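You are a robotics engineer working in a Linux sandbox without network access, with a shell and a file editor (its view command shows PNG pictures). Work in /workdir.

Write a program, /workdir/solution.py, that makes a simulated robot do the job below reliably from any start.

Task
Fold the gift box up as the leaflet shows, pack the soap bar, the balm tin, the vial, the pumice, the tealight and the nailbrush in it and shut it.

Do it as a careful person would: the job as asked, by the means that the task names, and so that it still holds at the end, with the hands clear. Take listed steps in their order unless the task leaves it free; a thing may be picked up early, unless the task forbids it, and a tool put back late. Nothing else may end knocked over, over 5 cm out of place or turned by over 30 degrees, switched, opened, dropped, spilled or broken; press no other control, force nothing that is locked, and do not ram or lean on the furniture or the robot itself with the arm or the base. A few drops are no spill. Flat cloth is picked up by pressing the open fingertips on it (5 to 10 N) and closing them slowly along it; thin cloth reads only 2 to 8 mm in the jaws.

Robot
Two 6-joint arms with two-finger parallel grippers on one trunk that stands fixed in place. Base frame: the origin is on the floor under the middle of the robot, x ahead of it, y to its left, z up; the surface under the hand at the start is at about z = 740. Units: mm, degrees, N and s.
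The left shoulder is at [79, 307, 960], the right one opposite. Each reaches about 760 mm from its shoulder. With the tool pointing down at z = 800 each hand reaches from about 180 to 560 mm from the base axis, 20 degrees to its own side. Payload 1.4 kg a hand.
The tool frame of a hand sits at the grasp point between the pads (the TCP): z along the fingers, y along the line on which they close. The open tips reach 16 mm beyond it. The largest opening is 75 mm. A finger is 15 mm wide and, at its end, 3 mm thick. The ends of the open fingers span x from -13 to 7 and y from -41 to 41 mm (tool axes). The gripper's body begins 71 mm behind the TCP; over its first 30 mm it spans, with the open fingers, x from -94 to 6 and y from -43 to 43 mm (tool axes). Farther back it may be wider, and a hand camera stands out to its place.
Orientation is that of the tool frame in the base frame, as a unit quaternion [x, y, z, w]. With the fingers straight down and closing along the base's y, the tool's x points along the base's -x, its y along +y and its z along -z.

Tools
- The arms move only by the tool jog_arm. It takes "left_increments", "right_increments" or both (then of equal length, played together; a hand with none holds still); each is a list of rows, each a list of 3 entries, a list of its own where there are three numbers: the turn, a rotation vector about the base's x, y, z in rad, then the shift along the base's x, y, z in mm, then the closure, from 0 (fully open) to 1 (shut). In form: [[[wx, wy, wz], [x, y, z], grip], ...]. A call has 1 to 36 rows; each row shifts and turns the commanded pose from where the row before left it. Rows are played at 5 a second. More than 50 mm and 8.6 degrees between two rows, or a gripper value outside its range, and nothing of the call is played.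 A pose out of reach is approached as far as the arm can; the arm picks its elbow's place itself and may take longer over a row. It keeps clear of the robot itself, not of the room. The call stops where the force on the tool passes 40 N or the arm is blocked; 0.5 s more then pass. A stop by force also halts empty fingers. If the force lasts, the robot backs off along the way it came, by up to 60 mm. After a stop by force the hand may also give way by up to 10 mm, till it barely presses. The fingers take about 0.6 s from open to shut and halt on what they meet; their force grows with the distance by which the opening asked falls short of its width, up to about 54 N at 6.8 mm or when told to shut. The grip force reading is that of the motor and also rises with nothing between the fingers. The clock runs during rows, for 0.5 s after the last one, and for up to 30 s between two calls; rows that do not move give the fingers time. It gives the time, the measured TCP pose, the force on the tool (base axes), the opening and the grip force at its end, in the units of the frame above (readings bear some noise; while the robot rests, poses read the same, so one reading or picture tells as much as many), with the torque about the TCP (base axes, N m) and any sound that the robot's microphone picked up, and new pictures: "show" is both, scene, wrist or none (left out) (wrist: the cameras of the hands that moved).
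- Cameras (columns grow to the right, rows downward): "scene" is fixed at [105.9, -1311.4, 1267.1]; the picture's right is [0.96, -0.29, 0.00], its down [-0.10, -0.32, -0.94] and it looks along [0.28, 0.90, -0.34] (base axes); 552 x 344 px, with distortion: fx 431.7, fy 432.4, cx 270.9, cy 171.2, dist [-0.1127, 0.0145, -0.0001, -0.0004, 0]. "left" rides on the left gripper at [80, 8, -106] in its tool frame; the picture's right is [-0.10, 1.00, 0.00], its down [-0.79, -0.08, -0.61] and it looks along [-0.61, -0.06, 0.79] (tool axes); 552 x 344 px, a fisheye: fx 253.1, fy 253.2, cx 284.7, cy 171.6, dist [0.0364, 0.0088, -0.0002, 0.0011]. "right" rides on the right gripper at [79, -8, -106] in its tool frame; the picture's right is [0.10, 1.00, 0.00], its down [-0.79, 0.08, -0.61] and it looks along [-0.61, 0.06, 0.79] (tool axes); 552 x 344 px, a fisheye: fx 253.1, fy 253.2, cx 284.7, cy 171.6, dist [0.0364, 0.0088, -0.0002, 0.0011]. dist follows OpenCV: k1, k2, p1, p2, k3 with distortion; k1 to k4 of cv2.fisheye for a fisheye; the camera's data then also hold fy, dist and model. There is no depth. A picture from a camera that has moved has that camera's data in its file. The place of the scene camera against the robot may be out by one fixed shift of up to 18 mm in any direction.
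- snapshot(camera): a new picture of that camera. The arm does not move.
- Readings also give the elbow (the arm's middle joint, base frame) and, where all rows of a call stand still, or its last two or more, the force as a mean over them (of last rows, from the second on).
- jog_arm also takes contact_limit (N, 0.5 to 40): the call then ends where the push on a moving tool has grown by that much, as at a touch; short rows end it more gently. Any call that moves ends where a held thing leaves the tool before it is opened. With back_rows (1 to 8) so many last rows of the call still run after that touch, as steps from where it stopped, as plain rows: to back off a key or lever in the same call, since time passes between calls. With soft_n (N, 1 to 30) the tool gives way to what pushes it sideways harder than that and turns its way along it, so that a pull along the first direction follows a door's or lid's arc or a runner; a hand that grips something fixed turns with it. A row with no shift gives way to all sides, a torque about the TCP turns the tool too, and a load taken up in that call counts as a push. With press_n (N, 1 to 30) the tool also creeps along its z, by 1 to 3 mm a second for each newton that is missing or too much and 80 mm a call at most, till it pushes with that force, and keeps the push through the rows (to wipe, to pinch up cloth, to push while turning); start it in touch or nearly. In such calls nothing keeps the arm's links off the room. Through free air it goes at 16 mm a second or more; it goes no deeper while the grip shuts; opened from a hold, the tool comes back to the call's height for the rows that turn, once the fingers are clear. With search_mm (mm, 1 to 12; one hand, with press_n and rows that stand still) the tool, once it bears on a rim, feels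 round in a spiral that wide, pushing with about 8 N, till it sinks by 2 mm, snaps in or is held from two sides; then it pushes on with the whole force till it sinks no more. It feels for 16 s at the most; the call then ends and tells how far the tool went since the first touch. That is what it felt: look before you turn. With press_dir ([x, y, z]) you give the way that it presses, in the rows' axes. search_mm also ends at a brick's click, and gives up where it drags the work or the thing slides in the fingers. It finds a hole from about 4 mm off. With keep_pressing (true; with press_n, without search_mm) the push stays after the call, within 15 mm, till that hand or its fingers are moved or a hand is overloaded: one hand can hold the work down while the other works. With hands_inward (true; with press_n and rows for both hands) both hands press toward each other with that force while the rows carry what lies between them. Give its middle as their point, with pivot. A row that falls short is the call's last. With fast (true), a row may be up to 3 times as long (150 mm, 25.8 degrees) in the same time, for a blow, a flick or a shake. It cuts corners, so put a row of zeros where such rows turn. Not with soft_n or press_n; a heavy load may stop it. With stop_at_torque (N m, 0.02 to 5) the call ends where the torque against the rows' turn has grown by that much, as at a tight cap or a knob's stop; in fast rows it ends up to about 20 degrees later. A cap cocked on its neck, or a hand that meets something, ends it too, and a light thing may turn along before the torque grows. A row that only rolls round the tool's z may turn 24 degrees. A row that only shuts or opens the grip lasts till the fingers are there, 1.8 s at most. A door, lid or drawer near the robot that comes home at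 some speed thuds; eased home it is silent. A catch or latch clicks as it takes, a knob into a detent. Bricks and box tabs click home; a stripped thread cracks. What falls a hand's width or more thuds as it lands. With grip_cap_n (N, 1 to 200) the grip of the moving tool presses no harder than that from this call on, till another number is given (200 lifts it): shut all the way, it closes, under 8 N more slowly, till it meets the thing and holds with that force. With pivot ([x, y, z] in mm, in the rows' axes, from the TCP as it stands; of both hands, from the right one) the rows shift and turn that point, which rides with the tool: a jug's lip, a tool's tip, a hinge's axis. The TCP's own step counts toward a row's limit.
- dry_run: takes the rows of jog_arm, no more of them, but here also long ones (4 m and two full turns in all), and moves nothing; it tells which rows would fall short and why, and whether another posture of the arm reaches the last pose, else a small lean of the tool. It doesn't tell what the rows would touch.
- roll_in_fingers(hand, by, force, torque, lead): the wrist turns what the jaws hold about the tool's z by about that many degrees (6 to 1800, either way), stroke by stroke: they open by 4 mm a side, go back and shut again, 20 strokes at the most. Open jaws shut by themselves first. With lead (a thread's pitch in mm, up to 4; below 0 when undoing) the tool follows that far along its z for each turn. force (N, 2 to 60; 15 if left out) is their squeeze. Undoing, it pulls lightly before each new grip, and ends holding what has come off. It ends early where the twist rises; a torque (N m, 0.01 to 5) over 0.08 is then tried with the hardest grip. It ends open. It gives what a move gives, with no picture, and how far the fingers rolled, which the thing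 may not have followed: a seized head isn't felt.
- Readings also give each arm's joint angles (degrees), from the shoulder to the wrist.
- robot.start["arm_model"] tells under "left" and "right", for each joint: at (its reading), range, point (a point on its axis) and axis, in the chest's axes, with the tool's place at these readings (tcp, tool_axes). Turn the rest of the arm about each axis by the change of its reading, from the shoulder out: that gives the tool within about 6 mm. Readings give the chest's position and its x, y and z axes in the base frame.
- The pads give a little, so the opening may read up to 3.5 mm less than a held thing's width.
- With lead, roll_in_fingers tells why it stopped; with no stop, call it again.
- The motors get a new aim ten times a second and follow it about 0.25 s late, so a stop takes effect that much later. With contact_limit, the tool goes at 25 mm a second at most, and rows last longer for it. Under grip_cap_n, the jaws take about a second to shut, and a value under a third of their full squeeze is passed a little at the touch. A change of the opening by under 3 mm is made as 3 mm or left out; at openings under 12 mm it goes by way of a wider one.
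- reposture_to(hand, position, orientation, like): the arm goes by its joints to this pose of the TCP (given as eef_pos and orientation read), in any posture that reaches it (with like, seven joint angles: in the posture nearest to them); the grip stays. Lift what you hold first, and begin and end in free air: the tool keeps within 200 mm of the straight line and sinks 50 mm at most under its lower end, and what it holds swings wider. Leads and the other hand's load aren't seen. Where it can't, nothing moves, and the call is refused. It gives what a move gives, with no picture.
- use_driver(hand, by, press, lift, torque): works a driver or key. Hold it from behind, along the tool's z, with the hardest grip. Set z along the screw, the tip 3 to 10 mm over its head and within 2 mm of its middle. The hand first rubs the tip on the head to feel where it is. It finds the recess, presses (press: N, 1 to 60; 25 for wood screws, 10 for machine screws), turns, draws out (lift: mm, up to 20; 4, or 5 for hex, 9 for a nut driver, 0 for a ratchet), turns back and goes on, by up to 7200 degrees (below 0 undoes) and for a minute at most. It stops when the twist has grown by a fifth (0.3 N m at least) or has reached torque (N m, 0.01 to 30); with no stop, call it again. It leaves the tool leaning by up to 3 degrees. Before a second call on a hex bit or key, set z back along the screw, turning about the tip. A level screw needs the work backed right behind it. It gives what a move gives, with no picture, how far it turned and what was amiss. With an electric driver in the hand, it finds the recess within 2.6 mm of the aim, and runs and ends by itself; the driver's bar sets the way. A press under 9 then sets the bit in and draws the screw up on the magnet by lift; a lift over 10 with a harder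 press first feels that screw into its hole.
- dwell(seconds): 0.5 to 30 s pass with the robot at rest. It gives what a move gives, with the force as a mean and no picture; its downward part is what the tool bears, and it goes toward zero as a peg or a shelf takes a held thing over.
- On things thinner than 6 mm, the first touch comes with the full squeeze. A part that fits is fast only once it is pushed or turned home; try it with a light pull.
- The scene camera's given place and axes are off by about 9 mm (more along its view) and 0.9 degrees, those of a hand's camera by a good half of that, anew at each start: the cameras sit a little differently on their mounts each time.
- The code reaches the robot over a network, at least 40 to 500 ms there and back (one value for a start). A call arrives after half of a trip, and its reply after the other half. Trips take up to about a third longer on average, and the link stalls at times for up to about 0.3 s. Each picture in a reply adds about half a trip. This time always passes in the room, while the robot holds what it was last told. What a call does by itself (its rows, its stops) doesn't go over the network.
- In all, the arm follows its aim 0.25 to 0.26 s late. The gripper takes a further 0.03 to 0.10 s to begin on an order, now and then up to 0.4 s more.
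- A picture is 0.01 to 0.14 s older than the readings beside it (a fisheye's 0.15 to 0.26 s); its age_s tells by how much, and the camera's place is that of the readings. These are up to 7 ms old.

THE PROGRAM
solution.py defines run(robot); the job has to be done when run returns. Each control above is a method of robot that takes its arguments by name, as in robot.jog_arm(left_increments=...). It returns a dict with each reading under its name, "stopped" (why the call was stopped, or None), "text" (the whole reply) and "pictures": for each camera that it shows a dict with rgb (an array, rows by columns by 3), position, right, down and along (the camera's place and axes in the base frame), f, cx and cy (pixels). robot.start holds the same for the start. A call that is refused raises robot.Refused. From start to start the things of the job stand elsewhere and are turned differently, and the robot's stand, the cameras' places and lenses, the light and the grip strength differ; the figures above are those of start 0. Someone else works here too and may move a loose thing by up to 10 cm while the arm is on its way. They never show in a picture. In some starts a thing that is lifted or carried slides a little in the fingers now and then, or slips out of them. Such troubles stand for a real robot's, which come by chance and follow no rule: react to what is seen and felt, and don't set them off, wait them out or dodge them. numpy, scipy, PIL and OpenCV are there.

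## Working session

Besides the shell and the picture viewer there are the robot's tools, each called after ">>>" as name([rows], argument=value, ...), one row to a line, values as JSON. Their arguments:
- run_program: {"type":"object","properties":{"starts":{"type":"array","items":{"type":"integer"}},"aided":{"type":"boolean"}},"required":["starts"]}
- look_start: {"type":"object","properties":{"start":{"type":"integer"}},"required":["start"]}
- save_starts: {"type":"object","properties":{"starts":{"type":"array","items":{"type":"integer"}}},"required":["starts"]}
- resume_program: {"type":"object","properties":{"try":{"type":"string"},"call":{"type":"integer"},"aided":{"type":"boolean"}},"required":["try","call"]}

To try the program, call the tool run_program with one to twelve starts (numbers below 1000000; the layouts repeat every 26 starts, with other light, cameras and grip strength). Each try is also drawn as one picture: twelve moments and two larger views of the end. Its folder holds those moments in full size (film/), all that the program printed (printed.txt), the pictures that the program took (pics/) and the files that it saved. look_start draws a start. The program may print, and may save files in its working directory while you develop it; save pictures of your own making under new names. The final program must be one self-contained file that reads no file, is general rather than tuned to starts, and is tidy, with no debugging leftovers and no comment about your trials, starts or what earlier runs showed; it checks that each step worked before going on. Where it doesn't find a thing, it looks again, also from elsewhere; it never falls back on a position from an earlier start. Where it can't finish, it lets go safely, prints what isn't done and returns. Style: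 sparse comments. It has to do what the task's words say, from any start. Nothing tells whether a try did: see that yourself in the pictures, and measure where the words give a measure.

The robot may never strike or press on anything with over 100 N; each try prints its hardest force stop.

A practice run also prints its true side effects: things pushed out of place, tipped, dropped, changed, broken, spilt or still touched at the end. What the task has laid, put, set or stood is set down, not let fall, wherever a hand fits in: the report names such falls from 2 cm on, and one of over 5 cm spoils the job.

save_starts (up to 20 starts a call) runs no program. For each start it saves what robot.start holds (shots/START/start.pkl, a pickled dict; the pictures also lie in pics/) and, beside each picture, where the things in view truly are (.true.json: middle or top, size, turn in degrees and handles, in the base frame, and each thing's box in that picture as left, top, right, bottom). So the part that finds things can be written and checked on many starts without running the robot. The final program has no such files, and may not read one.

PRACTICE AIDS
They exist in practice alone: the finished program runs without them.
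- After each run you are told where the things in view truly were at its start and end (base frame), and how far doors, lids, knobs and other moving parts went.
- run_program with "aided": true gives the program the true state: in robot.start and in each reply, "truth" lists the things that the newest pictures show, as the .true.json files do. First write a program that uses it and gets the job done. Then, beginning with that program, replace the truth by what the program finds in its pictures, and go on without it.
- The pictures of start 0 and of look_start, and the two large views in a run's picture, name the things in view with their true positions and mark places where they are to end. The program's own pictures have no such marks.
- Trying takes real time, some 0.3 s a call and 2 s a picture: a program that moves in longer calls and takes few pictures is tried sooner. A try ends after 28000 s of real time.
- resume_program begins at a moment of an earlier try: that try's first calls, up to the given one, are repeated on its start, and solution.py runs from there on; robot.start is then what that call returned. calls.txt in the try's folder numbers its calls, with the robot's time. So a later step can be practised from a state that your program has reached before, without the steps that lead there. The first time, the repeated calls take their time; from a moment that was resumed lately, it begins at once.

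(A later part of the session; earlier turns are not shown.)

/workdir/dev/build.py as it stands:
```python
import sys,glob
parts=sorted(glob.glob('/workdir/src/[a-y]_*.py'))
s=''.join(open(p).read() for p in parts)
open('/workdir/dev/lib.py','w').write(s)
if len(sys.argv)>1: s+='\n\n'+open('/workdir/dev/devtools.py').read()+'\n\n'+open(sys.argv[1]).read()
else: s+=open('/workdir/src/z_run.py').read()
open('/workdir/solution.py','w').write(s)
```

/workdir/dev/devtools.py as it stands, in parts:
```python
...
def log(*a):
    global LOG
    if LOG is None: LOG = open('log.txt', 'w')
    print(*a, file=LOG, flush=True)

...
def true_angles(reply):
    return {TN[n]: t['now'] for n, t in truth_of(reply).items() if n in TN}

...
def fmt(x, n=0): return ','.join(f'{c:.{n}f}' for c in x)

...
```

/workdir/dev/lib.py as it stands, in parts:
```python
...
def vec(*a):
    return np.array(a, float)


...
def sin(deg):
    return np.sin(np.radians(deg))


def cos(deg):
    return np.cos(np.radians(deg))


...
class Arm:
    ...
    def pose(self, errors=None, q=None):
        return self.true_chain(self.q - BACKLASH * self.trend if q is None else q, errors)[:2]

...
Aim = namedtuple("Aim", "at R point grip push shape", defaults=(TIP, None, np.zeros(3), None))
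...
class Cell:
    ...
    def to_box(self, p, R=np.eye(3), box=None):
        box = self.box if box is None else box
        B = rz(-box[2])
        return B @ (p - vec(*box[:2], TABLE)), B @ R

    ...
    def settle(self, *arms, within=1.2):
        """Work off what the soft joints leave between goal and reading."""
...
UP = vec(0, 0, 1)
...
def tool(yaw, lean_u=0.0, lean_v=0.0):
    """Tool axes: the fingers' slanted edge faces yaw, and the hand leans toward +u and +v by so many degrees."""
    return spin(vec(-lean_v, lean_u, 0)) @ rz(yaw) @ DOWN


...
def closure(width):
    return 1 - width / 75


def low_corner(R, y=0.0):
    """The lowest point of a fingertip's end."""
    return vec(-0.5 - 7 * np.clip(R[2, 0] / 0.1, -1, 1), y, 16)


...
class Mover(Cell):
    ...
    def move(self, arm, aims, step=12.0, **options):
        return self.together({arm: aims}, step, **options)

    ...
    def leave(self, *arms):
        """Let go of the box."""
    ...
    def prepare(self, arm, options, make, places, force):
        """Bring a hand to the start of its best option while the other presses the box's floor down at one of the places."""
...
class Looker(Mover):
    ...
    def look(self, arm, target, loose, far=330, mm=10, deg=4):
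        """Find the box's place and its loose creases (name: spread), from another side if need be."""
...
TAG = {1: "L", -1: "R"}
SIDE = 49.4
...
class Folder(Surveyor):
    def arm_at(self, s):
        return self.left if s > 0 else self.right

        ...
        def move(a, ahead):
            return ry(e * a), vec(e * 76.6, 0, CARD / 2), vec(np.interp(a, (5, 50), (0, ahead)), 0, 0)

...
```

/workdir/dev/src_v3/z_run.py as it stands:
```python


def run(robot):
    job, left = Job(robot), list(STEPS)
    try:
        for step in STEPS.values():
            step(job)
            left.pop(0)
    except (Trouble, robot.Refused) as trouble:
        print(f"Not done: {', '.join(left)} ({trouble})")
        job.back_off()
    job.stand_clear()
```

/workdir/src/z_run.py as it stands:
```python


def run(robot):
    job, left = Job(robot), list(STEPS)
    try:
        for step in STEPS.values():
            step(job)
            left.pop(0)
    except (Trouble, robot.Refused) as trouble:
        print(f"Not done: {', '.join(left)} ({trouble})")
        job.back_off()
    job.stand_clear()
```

```bash
cd /workdir && for s in 59 81 8; do echo "--- $s"; awk '/===== 1 /,/===== 2/' runs/066_start$s/log.txt | cut -c1-165 | head -48; done
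```

```text
--- 59
===== 1 fold up the sides
 saw 40 right 317,43,-23 d-13.3,-0.7,-0.5 n175 1.02 
 plan right [0] [0, 45, 0, -15, 30] 11
   joints [24.4, 33.1, 0.0, 123.2, 3.5, 63.4, 3.6] [28.8, 15.1, 0.0, 150.8, -13.6, 71.9, 55.8] 0.0 50.0
   >> 45 right hand out of reach, approached as far as the arm can: row 5 (row 5: the arm would meet the robot's body; short by 4.0 mm and 0.0 degrees)
   joints [24.4, 33.1, 0.0, 123.2, 3.5, 63.4, 3.6] [28.7, 15.1, 0.0, 150.8, -13.6, 71.9, 55.8] 0.0 50.0
   >> 46 right hand out of reach, approached as far as the arm can: row 1 (row 1: the arm would meet the robot's body; short by 7.0 mm and 1.0 degrees)
TROUBLE the right hand fell short of where it was sent t90 c46 box[330.0,44.0,-23.0] 
 saw 55 right 313,42,-23 d-17.0,-1.0,-0.3 n189 1.02 sideR=-4±2.6(0) fearR=2±1.6(-0) bearR=0±4.0(0)
 plan right [0] [0, 28, 20, -15, 30] 9
squeezed t133 c65 r tip[3,-150,1] lag[3,6,0] P[-0.1,9.1,1.4] w50.8 box[330.0,43.0,-23.0] 
pried t142 c67 r tip[25,-71,65] lag[25,74,34] P[0.3,-0.0,-0.9] w50.0 box[330.0,43.0,-22.0] 
squeezed t153 c73 r tip[3,-150,-0] lag[3,6,-1] P[-0.1,9.0,0.6] w50.8 
pried t162 c75 r tip[25,-67,52] lag[25,78,21] P[-0.1,-1.2,1.8] w50.0 
   >> 82 stopped in row 8 (right hand): the arm was blocked (hand on something outside); the commanded pose is now the measured one
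TROUBLE a move was stopped: stopped in row 8 (right hand): the arm was blocked (hand on something outside); the commanded pose is now the measured one t174 c82 
 saw 91 right 313,43,-23 d-17.0,-1.3,-1.2 n181 1.02 sideR=-1±2.6(0) fearR=2±1.5(0) bearR=0±4.0(0)
 plan right [0] [0, 28, 20, -15, 30] 9
squeezed t216 c101 r tip[6,-149,0] lag[6,6,-0] P[-0.4,8.8,0.3] w50.9 box[330.0,44.0,-22.0] 
pried t224 c103 r tip[29,-62,65] lag[29,83,34] P[0.1,-6.2,5.4] w50.0 
up t233 c106 r tip[11,-79,47] lag[11,45,15] P[0.2,-1.8,-0.1] w50.0 
over t243 c108 r tip[8,-30,9] lag[8,15,-7] P[-0.1,-1.6,-0.5] w49.9 
 saw 114 right 313,43,-23 d-17.1,-1.2,-1.2 n182 1.01 sideR=1±2.6(0) fearR=1±1.5(0) bearR=0±4.0(0)
 plan right [0] [0, 28, 20, -15, 30] 9
squeezed t278 c123 r tip[5,-150,0] lag[5,6,-0] P[-0.2,9.0,0.5] w50.9 
pried t287 c125 r tip[30,-61,68] lag[30,84,37] P[0.2,-4.7,3.1] w50.0 
up t296 c128 r tip[11,-80,48] lag[11,44,15] P[0.2,-1.3,-1.1] w50.0 
over t305 c130 r tip[7,-33,9] lag[7,13,-7] P[-0.0,-1.0,-0.8] w50.0 
 saw 136 right 312,41,-23 d-17.7,-2.3,-1.2 n182 1.02 sideR=-3±2.6(0) fearR=3±1.5(-0) bearR=0±4.0(0)
Traceback (most recent call last):
  File "solution.py", line 2332, in run
    STEPS[names[k]](c); dump(c, f'{k:02d}')
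    ~~~~~~~~~~~~~~~^^^
  File "solution.py", line 2131, in raise_sides
    self.repeat(partial(self.fold_side, s), lambda failed: self.angles["side" + TAG[s]] > 78, partial(self.look_at_side, s))
    ~~~~~~~~~~~^^^^^^^^^^^^^^^^^^^^^^^^^^^^^^^^^^^^^^^^^^^^^^^^^^^^^^^^^^^^^^^^^^^^^^^^^^^^^^^^^^^^^^^^^^^^^^^^^^^^^^^^^^^^^
  File "solution.py", line 2102, in repeat
    raise trouble or Trouble("it did not come out as it should")
<run_path>.Trouble: it did not come out as it should

--- 81
===== 1 fold up the sides
 saw 40 right 347,41,22 d4.8,2.0,0.7 n194 0.96 
 plan right [0] [0, 28, 0, 0, 30] 10
squeezed t93 c47 r tip[-2,-150,2] lag[-2,6,1] P[0.2,12.7,-1.4] w50.9 box[342.0,39.0,21.0] 
pried t102 c49 r tip[-10,-83,42] lag[-10,62,11] P[-0.0,0.1,-1.0] w50.0 
squeezed t113 c55 r tip[0,-150,1] lag[0,6,0] P[0.0,12.6,-1.9] w51.1 
pried t122 c57 r tip[-8,-77,38] lag[-8,68,7] P[0.0,0.0,-0.9] w50.0 box[342.0,38.0,21.0] 
squeezed t131 c61 r tip[-1,-149,0] lag[-1,6,-0] P[-0.0,12.3,-2.3] w51.1 
pried t140 c63 r tip[-1,-144,21] lag[-1,1,-10] P[0.0,13.7,-0.6] w51.1 sideR=24
up t149 c66 r tip[0,-133,35] lag[0,-10,2] P[-0.1,6.0,0.4] w50.6 sideR=51
over t158 c68 r tip[-0,-48,28] lag[-0,-2,12] P[0.8,4.3,-13.6] w50.0 sideR=146 fearR=-26 bearR=-26
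 saw 74 right 347,41,22 d4.5,3.1,1.0 n235 0.84 sideR=85±0.7(85) fearR=-18±3.9(-11) bearR=-12±0.9(-11)
 plan left [0] [0, -28, 20, -15, 20] 12
squeezed t188 c81 l tip[0,152,2] lag[0,-3,2] P[0.4,-13.0,-1.9] w50.8 sideR=85 fearR=-11 bearR=-11
pried t196 c83 l tip[21,93,59] lag[21,-52,28] P[0.0,0.7,-0.2] w49.7 
squeezed t207 c89 l tip[2,151,1] lag[2,-5,1] P[0.4,-12.7,-1.6] w50.8 box[343.0,38.0,21.0] 
pried t216 c91 l tip[26,77,59] lag[26,-68,28] P[0.1,0.4,-0.7] w49.7 
squeezed t226 c97 l tip[1,151,0] lag[1,-5,-0] P[0.5,-11.6,-2.1] w50.8 
pried t235 c99 l tip[31,67,50] lag[31,-78,19] P[-0.2,0.0,-0.1] w49.7 
squeezed t244 c103 l tip[0,152,2] lag[0,-4,2] P[0.5,-12.8,-1.9] w50.8 
pried t253 c105 l tip[22,92,59] lag[22,-53,28] P[0.1,0.3,-0.6] w49.7 
squeezed t265 c112 l tip[2,150,0] lag[2,-6,-0] P[0.4,-11.7,-1.4] w50.8 
pried t274 c114 l tip[32,67,50] lag[32,-79,19] P[-0.1,-0.5,-0.6] w49.7 
squeezed t284 c119 l tip[2,150,1] lag[2,-6,0] P[0.4,-11.9,-2.1] w50.8 
pried t293 c121 l tip[30,66,56] lag[30,-79,25] P[0.0,0.0,-0.5] w49.7 
TROUBLE the finger slips off the side's edge t296 c122 
 saw 131 left 344,43,22 d1.1,4.5,0.8 n185 0.94 sideL=-7±2.9(0) fearL=2±1.8(0) bearL=1±4.0(0)
 plan left [0] [0, -28, -20, -15, 20] 11
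squeezed t334 c139 l tip[1,151,2] lag[1,-5,2] P[0.3,-13.0,-2.2] w50.6 
pried t343 c141 l tip[21,94,60] lag[21,-52,29] P[0.1,-0.3,-1.4] w49.7 
squeezed t354 c148 l tip[3,149,1] lag[3,-7,1] P[0.4,-12.4,-1.4] w50.8 
pried t363 c150 l tip[27,77,61] lag[27,-69,30] P[-0.0,0.4,-0.5] w49.7 box[344.0,38.0,21.0] 
squeezed t373 c156 l tip[2,149,0] lag[2,-7,-0] P[0.2,-11.6,-2.6] w50.8 
pried t382 c158 l tip[30,65,53] lag[30,-80,22] P[-0.1,0.1,-0.5] w49.7 
squeezed t392 c163 l tip[1,150,2] lag[1,-6,2] P[0.3,-12.7,-2.2] w50.8 
pried t401 c165 l tip[21,93,60] lag[21,-52,29] P[0.2,-0.5,-1.4] w49.7 
squeezed t413 c172 l tip[1,148,0] lag[1,-8,-0] P[0.2,-11.6,-2.4] w50.8 
pried t422 c174 l tip[29,66,52] lag[29,-80,21] P[0.1,-0.2,-1.4] w49.7 
squeezed t432 c180 l tip[1,148,0] lag[1,-8,-0] P[0.2,-11.8,-3.1] w50.8 
pried t442 c182 l tip[1,133,37] lag[1,-13,6] P[0.7,-12.2,-6.0] w50.6 sideL=48
up t450 c185 l tip[3,116,38] lag[3,-7,5] P[-0.4,-3.2,-0.8] w50.0 sideL=72
over t459 c187 l tip[3,44,27] lag[3,-1,12] P[-0.2,-5.3,-14.8] w49.7 sideL=149 fearL=-38 bearL=-38
 saw 193 left 345,42,21 d1.1,4.0,0.5 n267 0.90 sideL=88±0.7(87) fearL=-17±0.6(-17) bearL=-16±1.2(-17)
CHECKPOINT 01 call 193
cpu 5 angles front=0 top=0 inner=0 back=0 lid=0 flap=0 sideL=88 fearL=-17 bearL=-16 wingL=0 sideR=85 fearR=-18 bearR=-12 wingR=0
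===== 2 fold in the ears
--- 8
===== 1 fold up the sides
 saw 48 right 403,-133,16 d2.1,-0.3,0.3 n188 0.91 
 plan right [0] [0, 28, 0, -15, 30] 11
squeezed t104 c55 r tip[0,-150,3] lag[0,6,2] P[-0.1,12.8,-2.2] w51.2 box[401.0,-133.0,16.0] 
pried t113 c57 r tip[-18,-76,37] lag[-18,70,6] P[0.5,-0.4,1.2] w50.2 box[401.0,-132.0,16.0] 
squeezed t121 c61 r tip[-2,-150,2] lag[-2,6,1] P[-0.1,12.5,-1.7] w51.2 
pried t130 c63 r tip[-16,-72,29] lag[-16,74,-2] P[-0.0,-0.4,2.3] w50.2 
squeezed t141 c69 r tip[-0,-149,1] lag[-0,7,0] P[-0.2,12.4,-2.4] w51.2 
pried t150 c71 r tip[0,-145,18] lag[0,0,-13] P[-0.1,14.2,0.7] w51.2 box[401.0,-131.0,16.0] sideR=21
up t159 c74 r tip[-1,-135,35] lag[-1,-12,2] P[0.4,6.3,1.0] w50.5 sideR=48
over t168 c76 r tip[0,-46,27] lag[0,-0,11] P[0.6,3.9,-13.3] w49.8 sideR=149 fearR=-37 bearR=-37
 saw 82 right 404,-134,17 d3.4,-2.9,0.6 n208 0.81 sideR=89±0.5(87) fearR=-18±4.0(-16) bearR=-16±0.5(-16)
 plan left [0] [0, -45, 0, -15, 20] 14
squeezed t198 c90 l tip[0,155,3] lag[0,-1,3] P[0.3,-13.7,-3.6] w50.8 sideR=87 fearR=-16 bearR=-16
pried t207 c92 l tip[15,79,72] lag[15,-66,41] P[0.2,-0.8,-1.2] w49.8 
squeezed t216 c97 l tip[2,155,2] lag[2,-1,2] P[0.1,-12.0,-3.3] w50.8 
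pried t225 c99 l tip[18,69,69] lag[18,-76,38] P[-0.2,-1.5,-1.5] w49.8 box[401.0,-132.0,16.0] 
squeezed t237 c106 l tip[1,154,1] lag[1,-2,1] P[0.0,-11.0,-2.7] w50.8 
pried t246 c108 l tip[18,64,54] lag[18,-81,24] P[-0.4,-0.9,-1.0] w49.8 
squeezed t258 c115 l tip[1,155,3] lag[1,-1,3] P[-0.0,-13.4,-2.7] w50.8 
pried t267 c117 l tip[17,78,73] lag[17,-67,42] P[0.1,-1.5,-1.6] w49.8 
squeezed t279 c124 l tip[0,154,1] lag[0,-2,1] P[-0.2,-11.3,-2.2] w50.8 
pried t288 c126 l tip[17,63,56] lag[17,-82,25] P[-0.5,-0.9,-1.3] w49.8 box[402.0,-132.0,16.0] 
squeezed t300 c133 l tip[1,154,2] lag[1,-2,1] P[-0.2,-11.1,-1.8] w50.8 
pried t308 c135 l tip[16,62,64] lag[16,-83,33] P[-0.1,-1.0,-1.8] w49.8 
TROUBLE the finger slips off the side's edge t312 c136 
 saw 145 left 404,-133,16 d1.9,-0.6,0.4 n202 0.92 sideL=-0±2.6(0) fearL=0±1.4(0) bearL=0±4.0(0)
 plan left [0] [0, -28, 20, -15, 20] 17
squeezed t350 c154 l tip[1,153,4] lag[1,-3,3] P[0.1,-14.2,-4.3] w50.8 
pried t358 c156 l tip[16,78,73] lag[16,-68,43] P[-0.1,-0.5,-1.2] w49.8 
squeezed t370 c163 l tip[1,153,2] lag[1,-3,2] P[-0.2,-11.6,-2.8] w50.8 
pried t379 c165 l tip[1,145,28] lag[1,-1,-3] P[-0.1,-12.8,-2.8] w50.8 sideL=32
up t388 c168 l tip[2,128,41] lag[2,4,8] P[-0.4,-5.4,-1.1] w50.2 sideL=63
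over t396 c170 l tip[1,46,30] lag[1,1,14] P[0.0,-5.0,-12.1] w49.8 sideL=147 bearL=-28 fearL=-28
 saw 176 left 404,-132,16 d1.9,0.1,0.4 n257 0.93 sideL=88±2.2(86) fearL=-12±0.8(-12) bearL=-18±3.8(-12)
CHECKPOINT 01 call 176
cpu 4 angles front=0 top=0 inner=0 back=0 lid=0 flap=0 sideL=88 fearL=-12 bearL=-18 wingL=0 sideR=89 fearR=-18 bearR=-16 wingR=0
===== 2 fold in the ears
```

```bash
cd /workdir && ls dev runs | tr '\n' ' '; echo; for f in dev/e[1-9].py dev/e1[0-4].py; do echo "## $f $(wc -l < $f)"; done; ls notes* dev/*.md dev/*.txt 2>/dev/null
```

```text
dev: __pycache__ balls.pkl balls2.pkl balls3.pkl build.py cal1.pkl cam.py devtools.py devtools_old.py e0.py e1.py e10.py e11.py e12.py e2.py e20.py e21.py e22.py e3.py e30.py e31.py e32.py e33.py e4.py e5.py e6.py e7.py e8.py e9.py ed.py flatfit.py g1.py g2.py g3.py g4.py g5.py g6.py g7.py g8.py g9.py gh.py ghost.py kin.py lay.py layouts.pkl lib.py mont.py names.pkl old_pinch.txt p1.py p2.py p3.py p4.py p5.py p6.py p7.py p8.py p9.py probe2.pkl probe3.pkl rig.py src_v1 src_v2 src_v3 sv.py t1.py t10.py t11.py t12.py t13.py t14.py t15.py t16.py t17.py t18.py t19.py t2.py t20.py t21.py t22.py t23.py t24.py t25.py t3.py t4.py t5.py t6.py t7.py t8.py t9.py truth.py v1.py w1.py w2.py w3.py  runs: 003_start0 004_start16 005_start0 006_start1 007_start1 008_start1 009_start1 010_start1 011_start1 012_start1 013_start1 014_start1 015_start1 016_start1 017_start1 018_start1 019_start1 020_start1 021_start1 022_start1 023_start1 024_start1 025_start1 026_start1 027_start1 028_start1 029_start1 030_start1 031_start1 032_start1 033_start1 034_start1 035_start1 036_start1 037_start1 038_start1 039_start1 040_start1 041_start1 042_start0 042_start13 042_start5 042_start9 043_start28 043_start33 043_start43 043_start55 043_start63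 043_start76 051_start1 051_start13 051_start5 051_start9 052_start1 052_start2 052_start3 053_start13 053_start29 053_start5 054_start1 054_start13 054_start5 054_start9 055_start5 056_start5 057_start1 058_start1 059_start1 059_start13 059_start5 059_start9 060_start1 061_start13 061_start3 061_start5 062_start1 062_start24 062_start5 062_start7 063_start5 063_start7 064_start24 065_start24 066_start17 066_start35 066_start39 066_start59 066_start8 066_start81 
## dev/e1.py 25
## dev/e2.py 31
## dev/e3.py 26
## dev/e4.py 18
## dev/e5.py 20
## dev/e6.py 19
## dev/e7.py 14
## dev/e8.py 9
## dev/e9.py 18
## dev/e10.py 20
## dev/e11.py 36
## dev/e12.py 32
dev/old_pinch.txt
```

```bash
cd /workdir && grep -h -A1 "^squeezed" runs/0{4,5,6}*/log.txt | grep -v "^--" | awk '/^squeezed/{sq=$0;next} /^pried/{match(sq,/tip\[[^]]*\]/); t=substr(sq,RSTART,RLENGTH); match(sq,/P\[[^]]*\]/); p=substr(sq,RSTART,RLENGTH); ok=($0 ~ /side[LR]=[1-9][0-9]/)?"OK":"--"; print ok, $4, t, p}' | sort | awk '{printf "%s   ", $0; if (NR%3==0) print ""}'
```

```text
-- l tip[-0,150,1] P[0.4,-12.1,-1.9]   -- l tip[-0,151,3] P[0.2,-13.1,-2.5]   -- l tip[-1,151,1] P[0.6,-13.0,-3.4]   
-- l tip[-1,152,3] P[0.2,-13.3,-2.5]   -- l tip[-2,151,2] P[0.5,-12.8,-2.5]   -- l tip[-3,153,1] P[0.4,-10.1,-2.8]   
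-- l tip[0,152,2] P[0.4,-13.0,-1.9]   -- l tip[0,152,2] P[0.5,-12.8,-1.9]   -- l tip[0,154,1] P[-0.2,-11.3,-2.2]   
-- l tip[0,155,3] P[0.3,-13.7,-3.6]   -- l tip[1,148,0] P[0.2,-11.6,-2.4]   -- l tip[1,150,2] P[0.3,-12.7,-2.2]   
-- l tip[1,151,0] P[0.1,-10.8,-0.3]   -- l tip[1,151,0] P[0.5,-11.6,-2.1]   -- l tip[1,151,2] P[0.3,-13.0,-2.2]   
-- l tip[1,153,4] P[0.1,-14.2,-4.3]   -- l tip[1,154,1] P[0.0,-11.0,-2.7]   -- l tip[1,154,2] P[-0.2,-11.1,-1.8]   
-- l tip[1,155,3] P[-0.0,-13.4,-2.7]   -- l tip[2,149,0] P[0.2,-11.6,-2.6]   -- l tip[2,150,0] P[0.1,-9.8,-2.2]   
-- l tip[2,150,0] P[0.4,-11.7,-1.4]   -- l tip[2,150,1] P[0.4,-11.9,-2.1]   -- l tip[2,151,1] P[0.4,-12.7,-1.6]   
-- l tip[2,152,0] P[-0.1,-10.2,-3.3]   -- l tip[2,155,2] P[0.1,-12.0,-3.3]   -- l tip[3,149,1] P[0.4,-12.4,-1.4]   
-- l tip[3,151,-0] P[0.0,-10.5,-0.9]   -- l tip[3,151,1] P[-0.0,-11.5,-0.8]   -- l tip[4,152,2] P[0.0,-13.1,-1.6]   
-- r tip[-0,-151,1] P[0.1,12.6,-1.1]   -- r tip[-2,-150,2] P[-0.1,12.5,-1.7]   -- r tip[-2,-150,2] P[0.2,12.7,-1.4]   
-- r tip[-2,-151,1] P[0.3,9.7,-2.1]   -- r tip[-3,-148,1] P[0.1,9.7,-3.2]   -- r tip[-3,-152,0] P[0.2,9.9,-2.5]   
-- r tip[-4,-148,1] P[0.6,9.8,-3.4]   -- r tip[-55,-147,1] P[-0.6,12.3,-2.6]   -- r tip[0,-150,1] P[0.0,12.6,-1.9]   
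-- r tip[0,-150,3] P[-0.1,12.8,-2.2]   -- r tip[2,-151,2] P[0.3,13.2,-2.7]   -- r tip[2,-152,3] P[0.1,13.4,-2.7]   
-- r tip[3,-149,0] P[0.0,9.0,0.1]   -- r tip[3,-149,0] P[0.1,9.4,-1.0]   -- r tip[3,-149,0] P[0.1,9.4,0.5]   
-- r tip[3,-150,-0] P[-0.1,10.4,-1.3]   -- r tip[3,-150,-0] P[-0.1,9.0,0.6]   -- r tip[3,-150,-0] P[-0.2,9.8,-0.1]   
-- r tip[3,-150,0] P[0.0,9.9,-1.2]   -- r tip[3,-150,1] P[-0.1,9.1,1.4]   -- r tip[3,-151,-0] P[-0.4,9.1,-0.0]   
-- r tip[4,-149,0] P[-0.0,10.0,0.4]   -- r tip[4,-149,0] P[-0.0,9.6,-0.2]   -- r tip[4,-149,0] P[-0.1,9.5,-0.5]   
-- r tip[4,-149,0] P[0.1,9.9,-0.4]   -- r tip[4,-149,1] P[-0.0,9.4,-1.2]   -- r tip[4,-149,1] P[0.0,9.7,-2.5]   
-- r tip[4,-150,-0] P[-0.0,9.7,0.0]   -- r tip[4,-150,-0] P[-0.2,9.5,-0.1]   -- r tip[4,-150,1] P[-0.0,10.4,-0.6]   
-- r tip[4,-150,1] P[-0.1,10.8,-1.0]   -- r tip[4,-151,-0] P[-0.6,9.8,-1.2]   -- r tip[4,-151,0] P[-0.6,9.8,-1.1]   
-- r tip[5,-149,0] P[-0.1,9.4,-0.5]   -- r tip[5,-149,1] P[-0.0,10.4,0.8]   -- r tip[5,-150,0] P[-0.2,9.0,0.5]   
-- r tip[5,-150,0] P[-0.4,10.0,-0.4]   -- r tip[6,-149,-0] P[-0.4,10.2,-0.7]   -- r tip[6,-149,0] P[-0.4,8.8,0.3]   
OK l tip[-0,151,1] P[0.1,-13.1,-2.3]   OK l tip[-1,151,2] P[0.4,-12.9,-2.2]   OK l tip[-1,152,1] P[0.0,-11.0,-2.7]   
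OK l tip[-1,152,1] P[0.3,-12.7,-2.3]   OK l tip[-1,152,3] P[0.4,-13.7,-3.4]   OK l tip[-3,151,1] P[0.3,-14.8,-2.9]   
OK l tip[-3,153,1] P[0.4,-10.1,-3.1]   OK l tip[-4,151,1] P[0.5,-14.8,-2.8]   OK l tip[0,149,1] P[0.3,-12.2,-2.1]   
OK l tip[0,151,1] P[0.4,-11.1,-2.8]   OK l tip[1,148,0] P[0.2,-11.8,-3.1]   OK l tip[1,151,2] P[0.2,-13.1,-3.3]   
OK l tip[1,152,1] P[-0.0,-11.1,-2.5]   OK l tip[1,153,2] P[-0.2,-11.6,-2.8]   OK l tip[2,150,1] P[-0.0,-11.3,-0.9]   
OK l tip[2,152,-0] P[-0.3,-11.0,-2.2]   OK l tip[5,149,0] P[-0.2,-9.8,-2.5]   OK r tip[-0,-149,1] P[-0.2,12.4,-2.4]   
OK r tip[-0,-151,-0] P[0.0,10.8,-2.6]   OK r tip[-1,-149,0] P[-0.0,12.3,-2.3]   OK r tip[-1,-152,3] P[0.0,13.4,-3.5]   
OK r tip[-3,-149,1] P[0.5,14.5,-3.0]   OK r tip[-4,-145,1] P[0.0,14.4,-3.8]   OK r tip[-5,-151,0] P[0.3,14.6,-2.4]   
OK r tip[-53,-146,2] P[-0.7,12.3,-2.8]   OK r tip[-54,-147,2] P[-0.8,12.3,-1.7]   OK r tip[0,-150,1] P[0.2,12.7,-3.0]   
OK r tip[1,-150,1] P[0.1,12.5,-1.5]   OK r tip[1,-151,0] P[0.0,10.9,-1.5]   OK r tip[1,-151,1] P[-0.1,12.8,-2.2]   
OK r tip[4,-149,-0] P[-0.2,9.7,-0.4]   OK r tip[4,-149,-0] P[-0.2,9.7,-2.0]   OK r tip[4,-150,0] P[-0.3,9.6,0.9]   grep: runs/04*/log.txt: No such file or directory
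```

```bash
cd /workdir && cat dev/old_pinch.txt | head -50; grep -n -i "pry\|friction\|squeez" dev/p[1-9].py dev/t[0-9]*.py dev/e[0-9]*.py dev/w?.py 2>/dev/null | cut -c1-170 | head -40; ls -lt --time-style=full-iso dev/*.py | awk '{print $7,$9}' | cut -c1-5,19- | tac | tr '\n' ' '
```

```text
    def pinch_flap(self, arm):
        """Press the bent flap down with one fingertip till it lies between the fingers, and pinch it against the lid."""
        start = vec(*(self.angles[n] for n in ("back", "lid", "flap")))

        def axes(v, flip, lid):
            return gripping(grasp("lid", 250, v, 180, flip), self.shape(back=84, lid=lid)).R

        def pressing(angles, f, width, v, flip, lid, gap=0):
            R, shape = axes(v, flip, lid), self.shape(back=angles[0], lid=angles[1], flap=angles[2])
            Q = fold_frames(shape)["lid"][0]
            at, front = on_panel(shape, "flap", 299, v, -gap), -np.sign(R[0, 1])
            return Aim(at, R, vec(-0.5, front * (width / 2 + 1.5), 16), closure(width), Q @ vec(-f, 0, min(f, 1.2)), shape)

        def pinching(depth, f, width, flap, v, flip, lid):
            R, shape = axes(v, flip, lid), self.shape(back=84, lid=lid, flap=flap)
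            return Aim(on_panel(shape, "lid", 269.5 - depth, v, width / 2), R, TIP, closure(width), f * R[:, 2], shape)

        def outline(*option):
            upright = vec(84, option[2], start[2] + 10)
            return [pressing(start, 0, 40, *option, gap=30), pressing(start, 0, 40, *option),
                    *[pressing(a, 5, 40, *option) for a in np.linspace(start, upright, 5)],
                    pressing((84, option[2], 95), 8, 38, *option), pinching(14, 9, 33, 115, *option), pinching(30, 9, 31, 130, *option),
                    pinching(44, 2, 31, 130, *option), pinching(44, 0, 11, 168, *option)]

        option = self.choose(arm, by_cost((arm.side * vec(0, 35), 0, 0.1), ((-1, 1), 0, 0), ((8, 16, 24, 32), 12, 1)), outline)
        aims = outline(*option)
        self.note(arm, (self.rate(arm, aims)[0], option, None))
        self.leave(self.other(arm))
        self.travel(arm, aims[0])
        self.hold_wall(self.other(arm), self.rate(arm, aims)[1], [aims[-1].shape])
        for k, aim in enumerate(aims[1:]):
            self.insist(arm, [aim], 5, rest=1)
            self.tell(f"flap {k}", arm, aim.point)
        self.wait(6)
        self.angles["flap"] = 98
        self.insist(arm, [pinching(30, 0, 56, 98, *option)], 5, rest=2)
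        end = aims[-1]._replace(at=on_panel(self.angles, "lid", 269.5, option[0]) + (-15, 0, -20), grip=closure(70), shape=None)
        arm.exit = [end, end._replace(at=end.at + 75 * UP)]
        self.leave(arm)
        self.tell("off")

22:48 dev/mont.py 22:49 dev/kin.py 22:49 dev/t1.py 22:53 dev/truth.py 22:53 dev/cam.py 22:55 dev/rig.py 23:01 dev/flatfit.py 23:01 dev/t2.py 23:02 dev/t3.py 23:03 dev/t4.py 23:05 dev/t5.py 23:09 dev/t6.py 23:12 dev/t7.py 23:13 dev/t8.py 23:15 dev/build.py 23:17 dev/t9.py 23:17 dev/e1.py 23:28 dev/t10.py 23:46 dev/e2.py 23:50 dev/t11.py 23:53 dev/e3.py 23:57 dev/lay.py 00:34 dev/g1.py 00:46 dev/e4.py 01:05 dev/e5.py 01:10 dev/p1.py 01:24 dev/e6.py 01:46 dev/e7.py 01:49 dev/g2.py 01:49 dev/g3.py 01:52 dev/g4.py 01:53 dev/g5.py 01:58 dev/e9.py 02:01 dev/gh.py 02:39 dev/e8.py 02:46 dev/e10.py 02:49 dev/t13.py 02:50 dev/t12.py 02:57 dev/t15.py 03:17 dev/t16.py 03:35 dev/t17.py 03:36 dev/t18.py 03:36 dev/t19.py 03:38 dev/sv.py 03:38 dev/t14.py 03:39 dev/t20.py 03:39 dev/t21.py 03:42 dev/t22.py 03:42 dev/t23.py 03:43 dev/t24.py 03:44 dev/g6.py 03:54 dev/t25.py 03:55 dev/g7.py 03:59 dev/g8.py 04:06 dev/devtools_old.py 04:06 dev/e0.py 04:27 dev/e11.py 04:45 dev/p2.py 04:50 dev/p4.py 04:50 dev/p5.py 04:51 dev/p3.py 04:51 dev/p6.py 04:54 dev/p7.py 04:55 dev/p8.py 04:58 dev/p9.py 04:58 dev/e12.py 05:02 dev/g9.py 05:08 dev/w1.py 05:08 dev/w2.py 05:09 dev/w3.py 05:33 dev/e20.py 05:41 dev/e21.py 06:04 dev/e22.py 06:06 dev/v1.py 06:53 dev/e30.py 07:16 dev/e31.py 07:31 dev/ed.py 08:09 dev/e32.py 08:17 dev/devtools.py 08:17 dev/e33.py 09:04 dev/ghost.py 09:10 dev/lib.py 
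```

```bash
cd /workdir && cat > dev/e34.py <<'E'
FROM='/workdir/runs/066_start*/00.state'
UPTO=1
def after(c):
    c.look(c.right, vec(0, 0, 0), {}, 300)
    s=1
    arm, name, out = c.arm_at(s), "side" + TAG[s], vec(0, s, 0)
    def finger(u, yaw, lean_u, lean_v, r, a=0, up=0, along=0, across=0):
        R, ray, normal = tool(s*yaw, lean_u, s * lean_v), out * cos(a) + UP * sin(a), UP * cos(a) - out * sin(a)
        return Aim(vec(u, s * 106.4, 0.5 + up) + r * ray, R, low_corner(R, s * 25), closure(50), across * normal - along * ray)
    def flat(u, *leans): return [finger(u, *leans, SIDE + 8, up=62), finger(u, *leans, SIDE, along=14)]
    u=0
    c.prepare(arm, [(0,)], lambda k: flat(u, 0, 1, 0)+flat(u,0,1,30), [(u, -s * 45), (u, -s * 70)], 18)
    def trial(yaw,lu,lv,F):
        f=partial(finger,u,yaw,lu,lv)
        def st():
            p,R=c.to_box(*arm.pose()); return p+R@f(0).point,true_angles(c.reply).get(name,-9)
        c.move(arm, [f(SIDE + 8, up=12), f(SIDE + 6, up=5)], 14, rest=1); c.settle(arm)
        c.move(arm, [f(SIDE + 6, across=-0.5), f(SIDE, along=1, across=-1), f(SIDE, along=3, across=-2), f(SIDE, along=F, across=-1.5)], 3,rest=1)
        t0,a0=st(); o=f"T {yaw},{lu},{lv} F{F} sq[{fmt(t0,1)}] a{a0:.1f} "
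        for a in (1,2,3,4,5,6,7,8,9,10,11,12,14):
            c.move(arm,[f(SIDE,a,along=F,across=min(5,a/3))],4)
            t,b=st(); o+=f" {b:.1f}:{t[2]-t0[2]-SIDE*sin(b-a0):.1f}"
            if s*t[1]<s*t0[1]-6: o+=' POP'; break
            if b>9:
                o+=' ok'; c.move(arm,[f(SIDE,0,along=3)],4); break
        log(o)
        c.move(arm,[f(SIDE + 8, up=14)], 8)
    for lv in (-8,-3,0,3,10,30): trial(0,0,lv,5)
    trial(-5,4,10,5); trial(-20,4,5,5); trial(-10,0,-5,5); trial(15,0,0,5)
    c.leave(c.left,c.right)
E
python dev/build.py dev/e34.py
```

```text
(no output)
```

>>> resume_program(try="066_start81", call=37, aided=true)

```text
start 81: the program ran to its end; ended at 220 s after 108 calls; force stops 0; side effects: none; picture: runs/067_start81/film.png
truly, at the start (base frame, mm): gift box middle [342.0, 39.0, 741.0], turned -69.0 degrees; soap bar middle [406.0, 335.0, 757.0], turned -89.0 degrees; gift box inside top [344.0, 39.0, 743.0], turned -69.0 degrees; balm tin middle [491.0, 331.0, 757.0], turned -103.0 degrees; vial middle [575.0, 326.0, 757.0], turned -96.0 degrees; pumice middle [570.0, -266.0, 757.0], turned -106.0 degrees; tealight middle [486.0, -255.0, 756.0], turned -98.0 degrees; nailbrush middle [402.0, -243.0, 757.0], turned -92.0 degrees; gift box right front ear middle [295.0, -121.0, 741.0], turned to -0.0 degrees (shut 90.0, open 0.0); gift box wall top middle [222.0, -8.0, 741.0], turned to -0.0 degrees (shut 90.0, open 0.0); gift box front wall middle [248.0, 2.0, 741.0], turned to -0.0 degrees (shut 90.0, open 0.0); gift box inner wall middle [197.0, -18.0, 741.0], turned to -0.0 degrees (shut 90.0, open 0.0); gift box right side middle [390.0, -83.0, 741.0], turned to 0.0 degrees (shut 90.0, open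 0.0); gift box left front ear middle [199.0, 123.0, 741.0], turned to -0.0 degrees (shut 90.0, open 0.0); gift box right back ear middle [484.0, -46.0, 741.0], turned to 0.0 degrees (shut 90.0, open 0.0); gift box back wall middle [437.0, 76.0, 741.0], turned to -0.0 degrees (shut 90.0, open 0.0)
truly, at the end (base frame, mm): gift box middle [343.0, 39.0, 741.0], turned -69.0 degrees; soap bar middle [406.0, 335.0, 757.0], turned -89.0 degrees; gift box inside top [344.0, 39.0, 743.0], turned -69.0 degrees; balm tin middle [491.0, 331.0, 757.0], turned -103.0 degrees; vial middle [575.0, 326.0, 757.0], turned -96.0 degrees; pumice middle [570.0, -266.0, 757.0], turned -106.0 degrees; tealight middle [486.0, -255.0, 756.0], turned -98.0 degrees; nailbrush middle [402.0, -243.0, 757.0], turned -92.0 degrees; soap board middle [491.0, 331.0, 744.0], turned -93.0 degrees; brush board middle [486.0, -255.0, 744.0], turned -98.0 degrees; gift box left back ear middle [389.0, 197.0, 742.0], turned to 0.1 degrees (shut 90.0, open 0.0); muslin middle [505.0, -503.0, 754.0], its own corners [[494.0, -433.0, 741.0], [440.0, -478.0, 741.0], [534.0, -541.0, 767.0], [579.0, -471.0, 741.0]], 22% lying open; gift box left lid wing middle [485.0, 224.0, 742.0], turned to -0.0 degrees (shut 90.0, open 0.0); gift box left side middle [295.0, 161.0, 742.0], turned to 0.0 degrees (shut 90.0, open 0.0); gift box right front ear middle [295.0, -121.0, 742.0], turned to 0.0 degrees (shut 90.0, open 0.0); gift box right side middle [390.0, -84.0, 742.0], turned to 0.1 degrees (shut 90.0, open 0.0)
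truly, parts that move: gift box right front ear turns from 90 (shut) to 0 (open) degrees: -0 at the start, -0 to -0 on the way, 0 at the end; gift box wall top turns from 90 (shut) to 0 (open) degrees: -0 at the start, -0 to -0 on the way, -0 at the end; gift box front wall turns from 90 (shut) to 0 (open) degrees: -0 at the start, -0 to -0 on the way, 0 at the end; gift box inner wall turns from 90 (shut) to 0 (open) degrees: -0 at the start, -0 to -0 on the way, -0 at the end; gift box right side turns from 90 (shut) to 0 (open) degrees: 0 at the start, 0 to 0.1 on the way, 0.1 at the end; gift box left front ear turns from 90 (shut) to 0 (open) degrees: -0 at the start, -0 to -0 on the way, 0 at the end; gift box right back ear turns from 90 (shut) to 0 (open) degrees: 0 at the start, 0 to 0.1 on the way, 0.1 at the end; gift box back wall turns from 90 (shut) to 0 (open) degrees: -0 at the start, -0 to -0 on the way, 0 at the end
```

```bash
cd /workdir && cut -c1-190 runs/067_start81/log.txt | head -40
```

```text
FROM /workdir/runs/066_start81/00.state 0.6020000000000227
 saw 40 right 347,41,22 d4.7,2.0,0.7 n196 0.97 
 plan left [0] [0, -45, -20, -15, 20] 17
T 0,0,-8 F5 sq[-0.9,159.6,9.1] a0.0  0.0:0.3 0.0:0.3 0.0:0.2 0.0:-1.7 POP
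T 0,0,-3 F5 sq[8.0,128.7,1.9] a0.0  0.0:0.1 0.0:2.5 0.0:4.2 0.0:5.2 POP
T 0,0,0 F5 sq[2.2,140.4,1.9] a-0.0  0.0:2.7 POP
T 0,0,3 F5 sq[1.4,153.7,-0.0] a0.0  0.1:0.2 1.3:0.2 3.5:0.1 4.2:0.2 4.8:0.4 0.6:9.5 POP
T 0,0,10 F5 sq[1.3,154.1,-0.1] a0.0  0.5:0.2 2.1:0.3 3.8:0.1 5.4:0.1 6.3:0.2 7.2:0.3 8.0:0.7 0.2:18.5 POP
T 0,0,30 F5 sq[0.8,154.9,1.3] a0.1  0.2:0.2 2.1:0.3 2.4:0.1 0.9:7.7 POP
T -5,4,10 F5 sq[2.6,153.9,-0.1] a0.0  0.5:0.1 2.1:0.0 3.7:0.2 5.8:-0.2 6.4:0.0 7.1:0.2 7.7:0.3 0.0:10.6 POP
T -20,4,5 F5 sq[1.2,154.8,-0.6] a0.0  0.2:-0.1 2.1:-0.2 3.3:-0.1 4.9:-0.1 6.1:0.1 7.6:0.0 8.2:-0.0 9.3:0.4 ok
T -10,0,-5 F5 sq[7.9,132.5,1.8] a0.1  0.0:0.7 0.0:0.9 POP
T 15,0,0 F5 sq[12.7,123.7,3.2] a0.0  0.0:1.7 0.0:3.6 0.0:6.0 0.0:7.4 0.0:9.1 0.0:10.2 0.0:10.9 0.0:12.3 0.0:13.4 0.0:16.3 POP
```

```bash
cd /workdir && cat > dev/e34.py <<'E'
FROM='/workdir/runs/066_start*/00.state'
UPTO=1
def after(c):
    c.look(c.right, vec(0, 0, 0), {}, 300)
    s=-1 if c.box[2]<0 else 1
    arm, name, out = c.arm_at(s), "side" + TAG[s], vec(0, s, 0)
    W=70
    def finger(u, yaw, lean_u, lean_v, r, a=0, up=0, along=0, across=0):
        R, ray, normal = tool(s*yaw, lean_u, s * lean_v), out * cos(a) + UP * sin(a), UP * cos(a) - out * sin(a)
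        return Aim(vec(u, s * 106.4, 0.5 + up) + r * ray, R, low_corner(R, s * W/2), closure(W), across * normal - along * ray)
    def flat(u, *leans): return [finger(u, *leans, SIDE + 8, up=62), finger(u, *leans, SIDE, along=14)]
    u=0
    c.prepare(arm, [(0,)], lambda k: flat(u, -20, 4, 5)+flat(u,20,-4,6), [(u, -s * 45), (u, -s * 70)], 18)
    def trial(yaw,lu,lv,F):
        f=partial(finger,u,yaw,lu,lv)
        def st():
            p,R=c.to_box(*arm.pose()); return p+R@f(0).point,true_angles(c.reply).get(name,-9)
        c.move(arm, [f(SIDE + 8, up=12), f(SIDE + 6, up=5)], 14, rest=1); c.settle(arm)
        c.move(arm, [f(SIDE + 6, across=-0.5), f(SIDE, along=1, across=-1), f(SIDE, along=3, across=-2), f(SIDE, along=F, across=-1.5)], 3,rest=1)
        t0,a0=st(); o=f"T {yaw},{lu},{lv} F{F} sq[{fmt(t0,1)}] a{a0:.1f} "
        for a in (2,4,6,7,8,9,10,11,12,13,14,16):
            c.move(arm,[f(SIDE,a,along=F,across=min(5,a/3))],4)
            t,b=st(); o+=f" {b:.1f}:{t[2]-t0[2]-SIDE*sin(b-a0):.1f}"
            if s*t[1]<s*t0[1]-6: o+=' POP'; break
            if b>8.7:
                o+=' ok'; c.move(arm,[f(SIDE,0,along=2),f(SIDE+6,up=8),f(SIDE-8,up=8),f(SIDE-8,up=1,across=-6)],5,rest=8); break
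        log(o)
        c.move(arm,[f(SIDE-8,up=12), f(SIDE + 8, up=14)], 10)
    for F in (4,9):
        for pose in ((-20,4,5),(20,-4,5),(-35,4,5),(-8,2,4),(-20,4,12),(-5,4,10)):
            try: trial(*pose,F)
            except Trouble as e: log('trouble',pose,F,e); c.move(arm,[finger(u,*pose,SIDE+8,up=20)],8)
    c.leave(c.left,c.right)
E
python dev/build.py dev/e34.py
```

```text
(no output)
```

>>> resume_program(try="066_start59", call=37, aided=true)

```text
start 59: the program ran to its end; ended at 245 s after 109 calls; force stops 0; side effects: none; picture: runs/068_start59/film.png
truly, at the start (base frame, mm): gift box middle [330.0, 44.0, 741.0], turned -113.0 degrees; soap bar middle [400.0, 270.0, 757.0], turned -53.0 degrees; gift box inside top [332.0, 43.0, 743.0], turned -113.0 degrees; balm tin middle [471.0, 317.0, 757.0], turned -67.0 degrees; vial middle [542.0, 364.0, 757.0], turned -60.0 degrees; pumice middle [387.0, -276.0, 757.0], turned 61.0 degrees; tealight middle [466.0, -307.0, 756.0], turned 69.0 degrees; nailbrush middle [545.0, -338.0, 757.0], turned 75.0 degrees; gift box left side middle [381.0, 165.0, 741.0], turned to 0.0 degrees (shut 90.0, open 0.0); gift box right back ear middle [373.0, -116.0, 741.0], turned to 0.0 degrees (shut 90.0, open 0.0); gift box right side middle [280.0, -77.0, 741.0], turned to 0.0 degrees (shut 90.0, open 0.0); gift box left front ear middle [286.0, 204.0, 741.0], turned to -0.0 degrees (shut 90.0, open 0.0); gift box left back ear middle [474.0, 126.0, 741.0], turned to 0.0 degrees (shut 90.0, open 0.0); gift box right lid wing middle [469.0, -145.0, 741.0], turned to 0.0 degrees (shut 90.0, open 0.0); gift box back wall middle [424.0, 5.0, 741.0], turned to -0.0 degrees (shut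 90.0, open 0.0); gift box front wall middle [237.0, 83.0, 741.0], turned to -0.0 degrees (shut 90.0, open 0.0)
truly, at the end (base frame, mm): gift box middle [352.0, 90.0, 741.0], turned -110.0 degrees; soap bar middle [413.0, 311.0, 757.0], turned -56.0 degrees; gift box inside top [354.0, 90.0, 743.0], turned -110.0 degrees; balm tin middle [486.0, 353.0, 757.0], turned -70.0 degrees; vial middle [560.0, 395.0, 757.0], turned -63.0 degrees; pumice middle [387.0, -276.0, 757.0], turned 61.0 degrees; tealight middle [466.0, -307.0, 756.0], turned 69.0 degrees; nailbrush middle [545.0, -338.0, 757.0], turned 75.0 degrees; gift box left front ear middle [300.0, 248.0, 742.0], turned to 0.0 degrees (shut 90.0, open 0.0); brush board middle [466.0, -307.0, 744.0], turned 69.0 degrees; soap board middle [486.0, 354.0, 744.0], turned -60.0 degrees; gift box left side middle [397.0, 214.0, 742.0], turned to 0.1 degrees (shut 90.0, open 0.0); gift box left back ear middle [492.0, 180.0, 742.0], turned to 0.0 degrees (shut 90.0, open 0.0); yellow t-shirt middle [492.0, 581.0, 773.0], its own corners (two of the hem, then the upper outer ends) [[507.0, 625.0, 741.0], [512.0, 570.0, 741.0], [511.0, 482.0, 741.0], [441.0, 626.0, 741.0]], the middle of its top edge [490.0, 551.0, 797.0], 19% lying open; gift box front wall middle [257.0, 125.0, 742.0], turned to 0.0 degrees (shut 90.0, open 0.0); gift box wall top middle [231.0, 134.0, 742.0], turned to -0.0 degrees (shut 90.0, open 0.0)
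truly, parts that move: gift box left side turns from 90 (shut) to 0 (open) degrees: 0 at the start, 0 to 0.1 on the way, 0.1 at the end; gift box right back ear turns from 90 (shut) to 0 (open) degrees: 0 at the start, 0 to 0 on the way, 0 at the end; gift box right side turns from 90 (shut) to 0 (open) degrees: 0 at the start, 0 to 7.2 on the way, 0 at the end; gift box left front ear turns from 90 (shut) to 0 (open) degrees: -0 at the start, -0 to -0 on the way, 0 at the end; gift box left back ear turns from 90 (shut) to 0 (open) degrees: 0 at the start, 0 to 0 on the way, 0 at the end; gift box right lid wing turns from 90 (shut) to 0 (open) degrees: 0 at the start, 0 to 0 on the way, 0 at the end; gift box back wall turns from 90 (shut) to 0 (open) degrees: -0 at the start, -0 to -0 on the way, 0 at the end; gift box front wall turns from 90 (shut) to 0 (open) degrees: -0 at the start, -0 to -0 on the way, 0 at the end
```

```bash
cd /workdir && cut -c1-190 runs/068_start59/log.txt | head -40
```

```text
FROM /workdir/runs/066_start59/00.state 0.3030000000000113
 saw 40 right 316,43,-23 d-14.1,-0.8,-0.4 n176 1.02 
 plan right [0] [0, 45, 0, -15, 20] 12
T -20,4,5 F4 sq[2.3,-153.2,-0.4] a0.6  1.8:0.8 4.7:0.8 6.5:1.2 0.4:7.2 POP
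T 20,-4,5 F4 sq[3.5,-153.3,-0.6] a-0.0  1.6:0.4 3.4:0.9 6.0:0.8 7.1:0.9 0.2:11.8 POP
T -35,4,5 F4 sq[0.8,-154.9,-0.9] a0.2  1.6:0.6 4.4:0.5 7.2:1.1 0.1:7.4 POP
T -8,2,4 F4 sq[3.3,-152.4,-0.7] a0.0  0.6:0.7 3.6:0.6 5.9:0.7 0.4:13.3 POP
T -20,4,12 F4 sq[1.8,-154.0,-0.6] a0.0  1.2:0.8 1.0:9.7 POP
T -5,4,10 F4 sq[3.4,-151.5,-0.3] a0.1  2.2:0.4 5.4:0.3 0.4:10.3 POP
T -20,4,5 F9 sq[3.9,-151.0,-0.2] a0.0  1.2:0.5 3.4:0.8 0.5:12.6 POP
   >> 106 stopped in row 1 (right hand): the arm was blocked (hand on something outside); the commanded pose is now the measured one
trouble (20, -4, 5) 9 a move was stopped: stopped in row 1 (right hand): the arm was blocked (hand on something outside); the commanded pose is now the measured one
T -35,4,5 F9 sq[16.7,-72.1,9.1] a-0.0  -0.0:3.1 -0.0:8.8 -0.0:11.6 -0.0:12.5 POP
T -8,2,4 F9 sq[20.5,-71.5,11.7] a-0.0  -0.0:4.2 -0.0:8.7 -0.0:11.1 -0.0:12.1 POP
T -20,4,12 F9 sq[18.9,-77.6,13.5] a-0.0  -0.0:7.6 -0.0:10.7 -0.0:14.2 POP
T -5,4,10 F9 sq[27.2,-76.9,15.5] a0.0  0.0:6.2 0.0:11.6 POP
```

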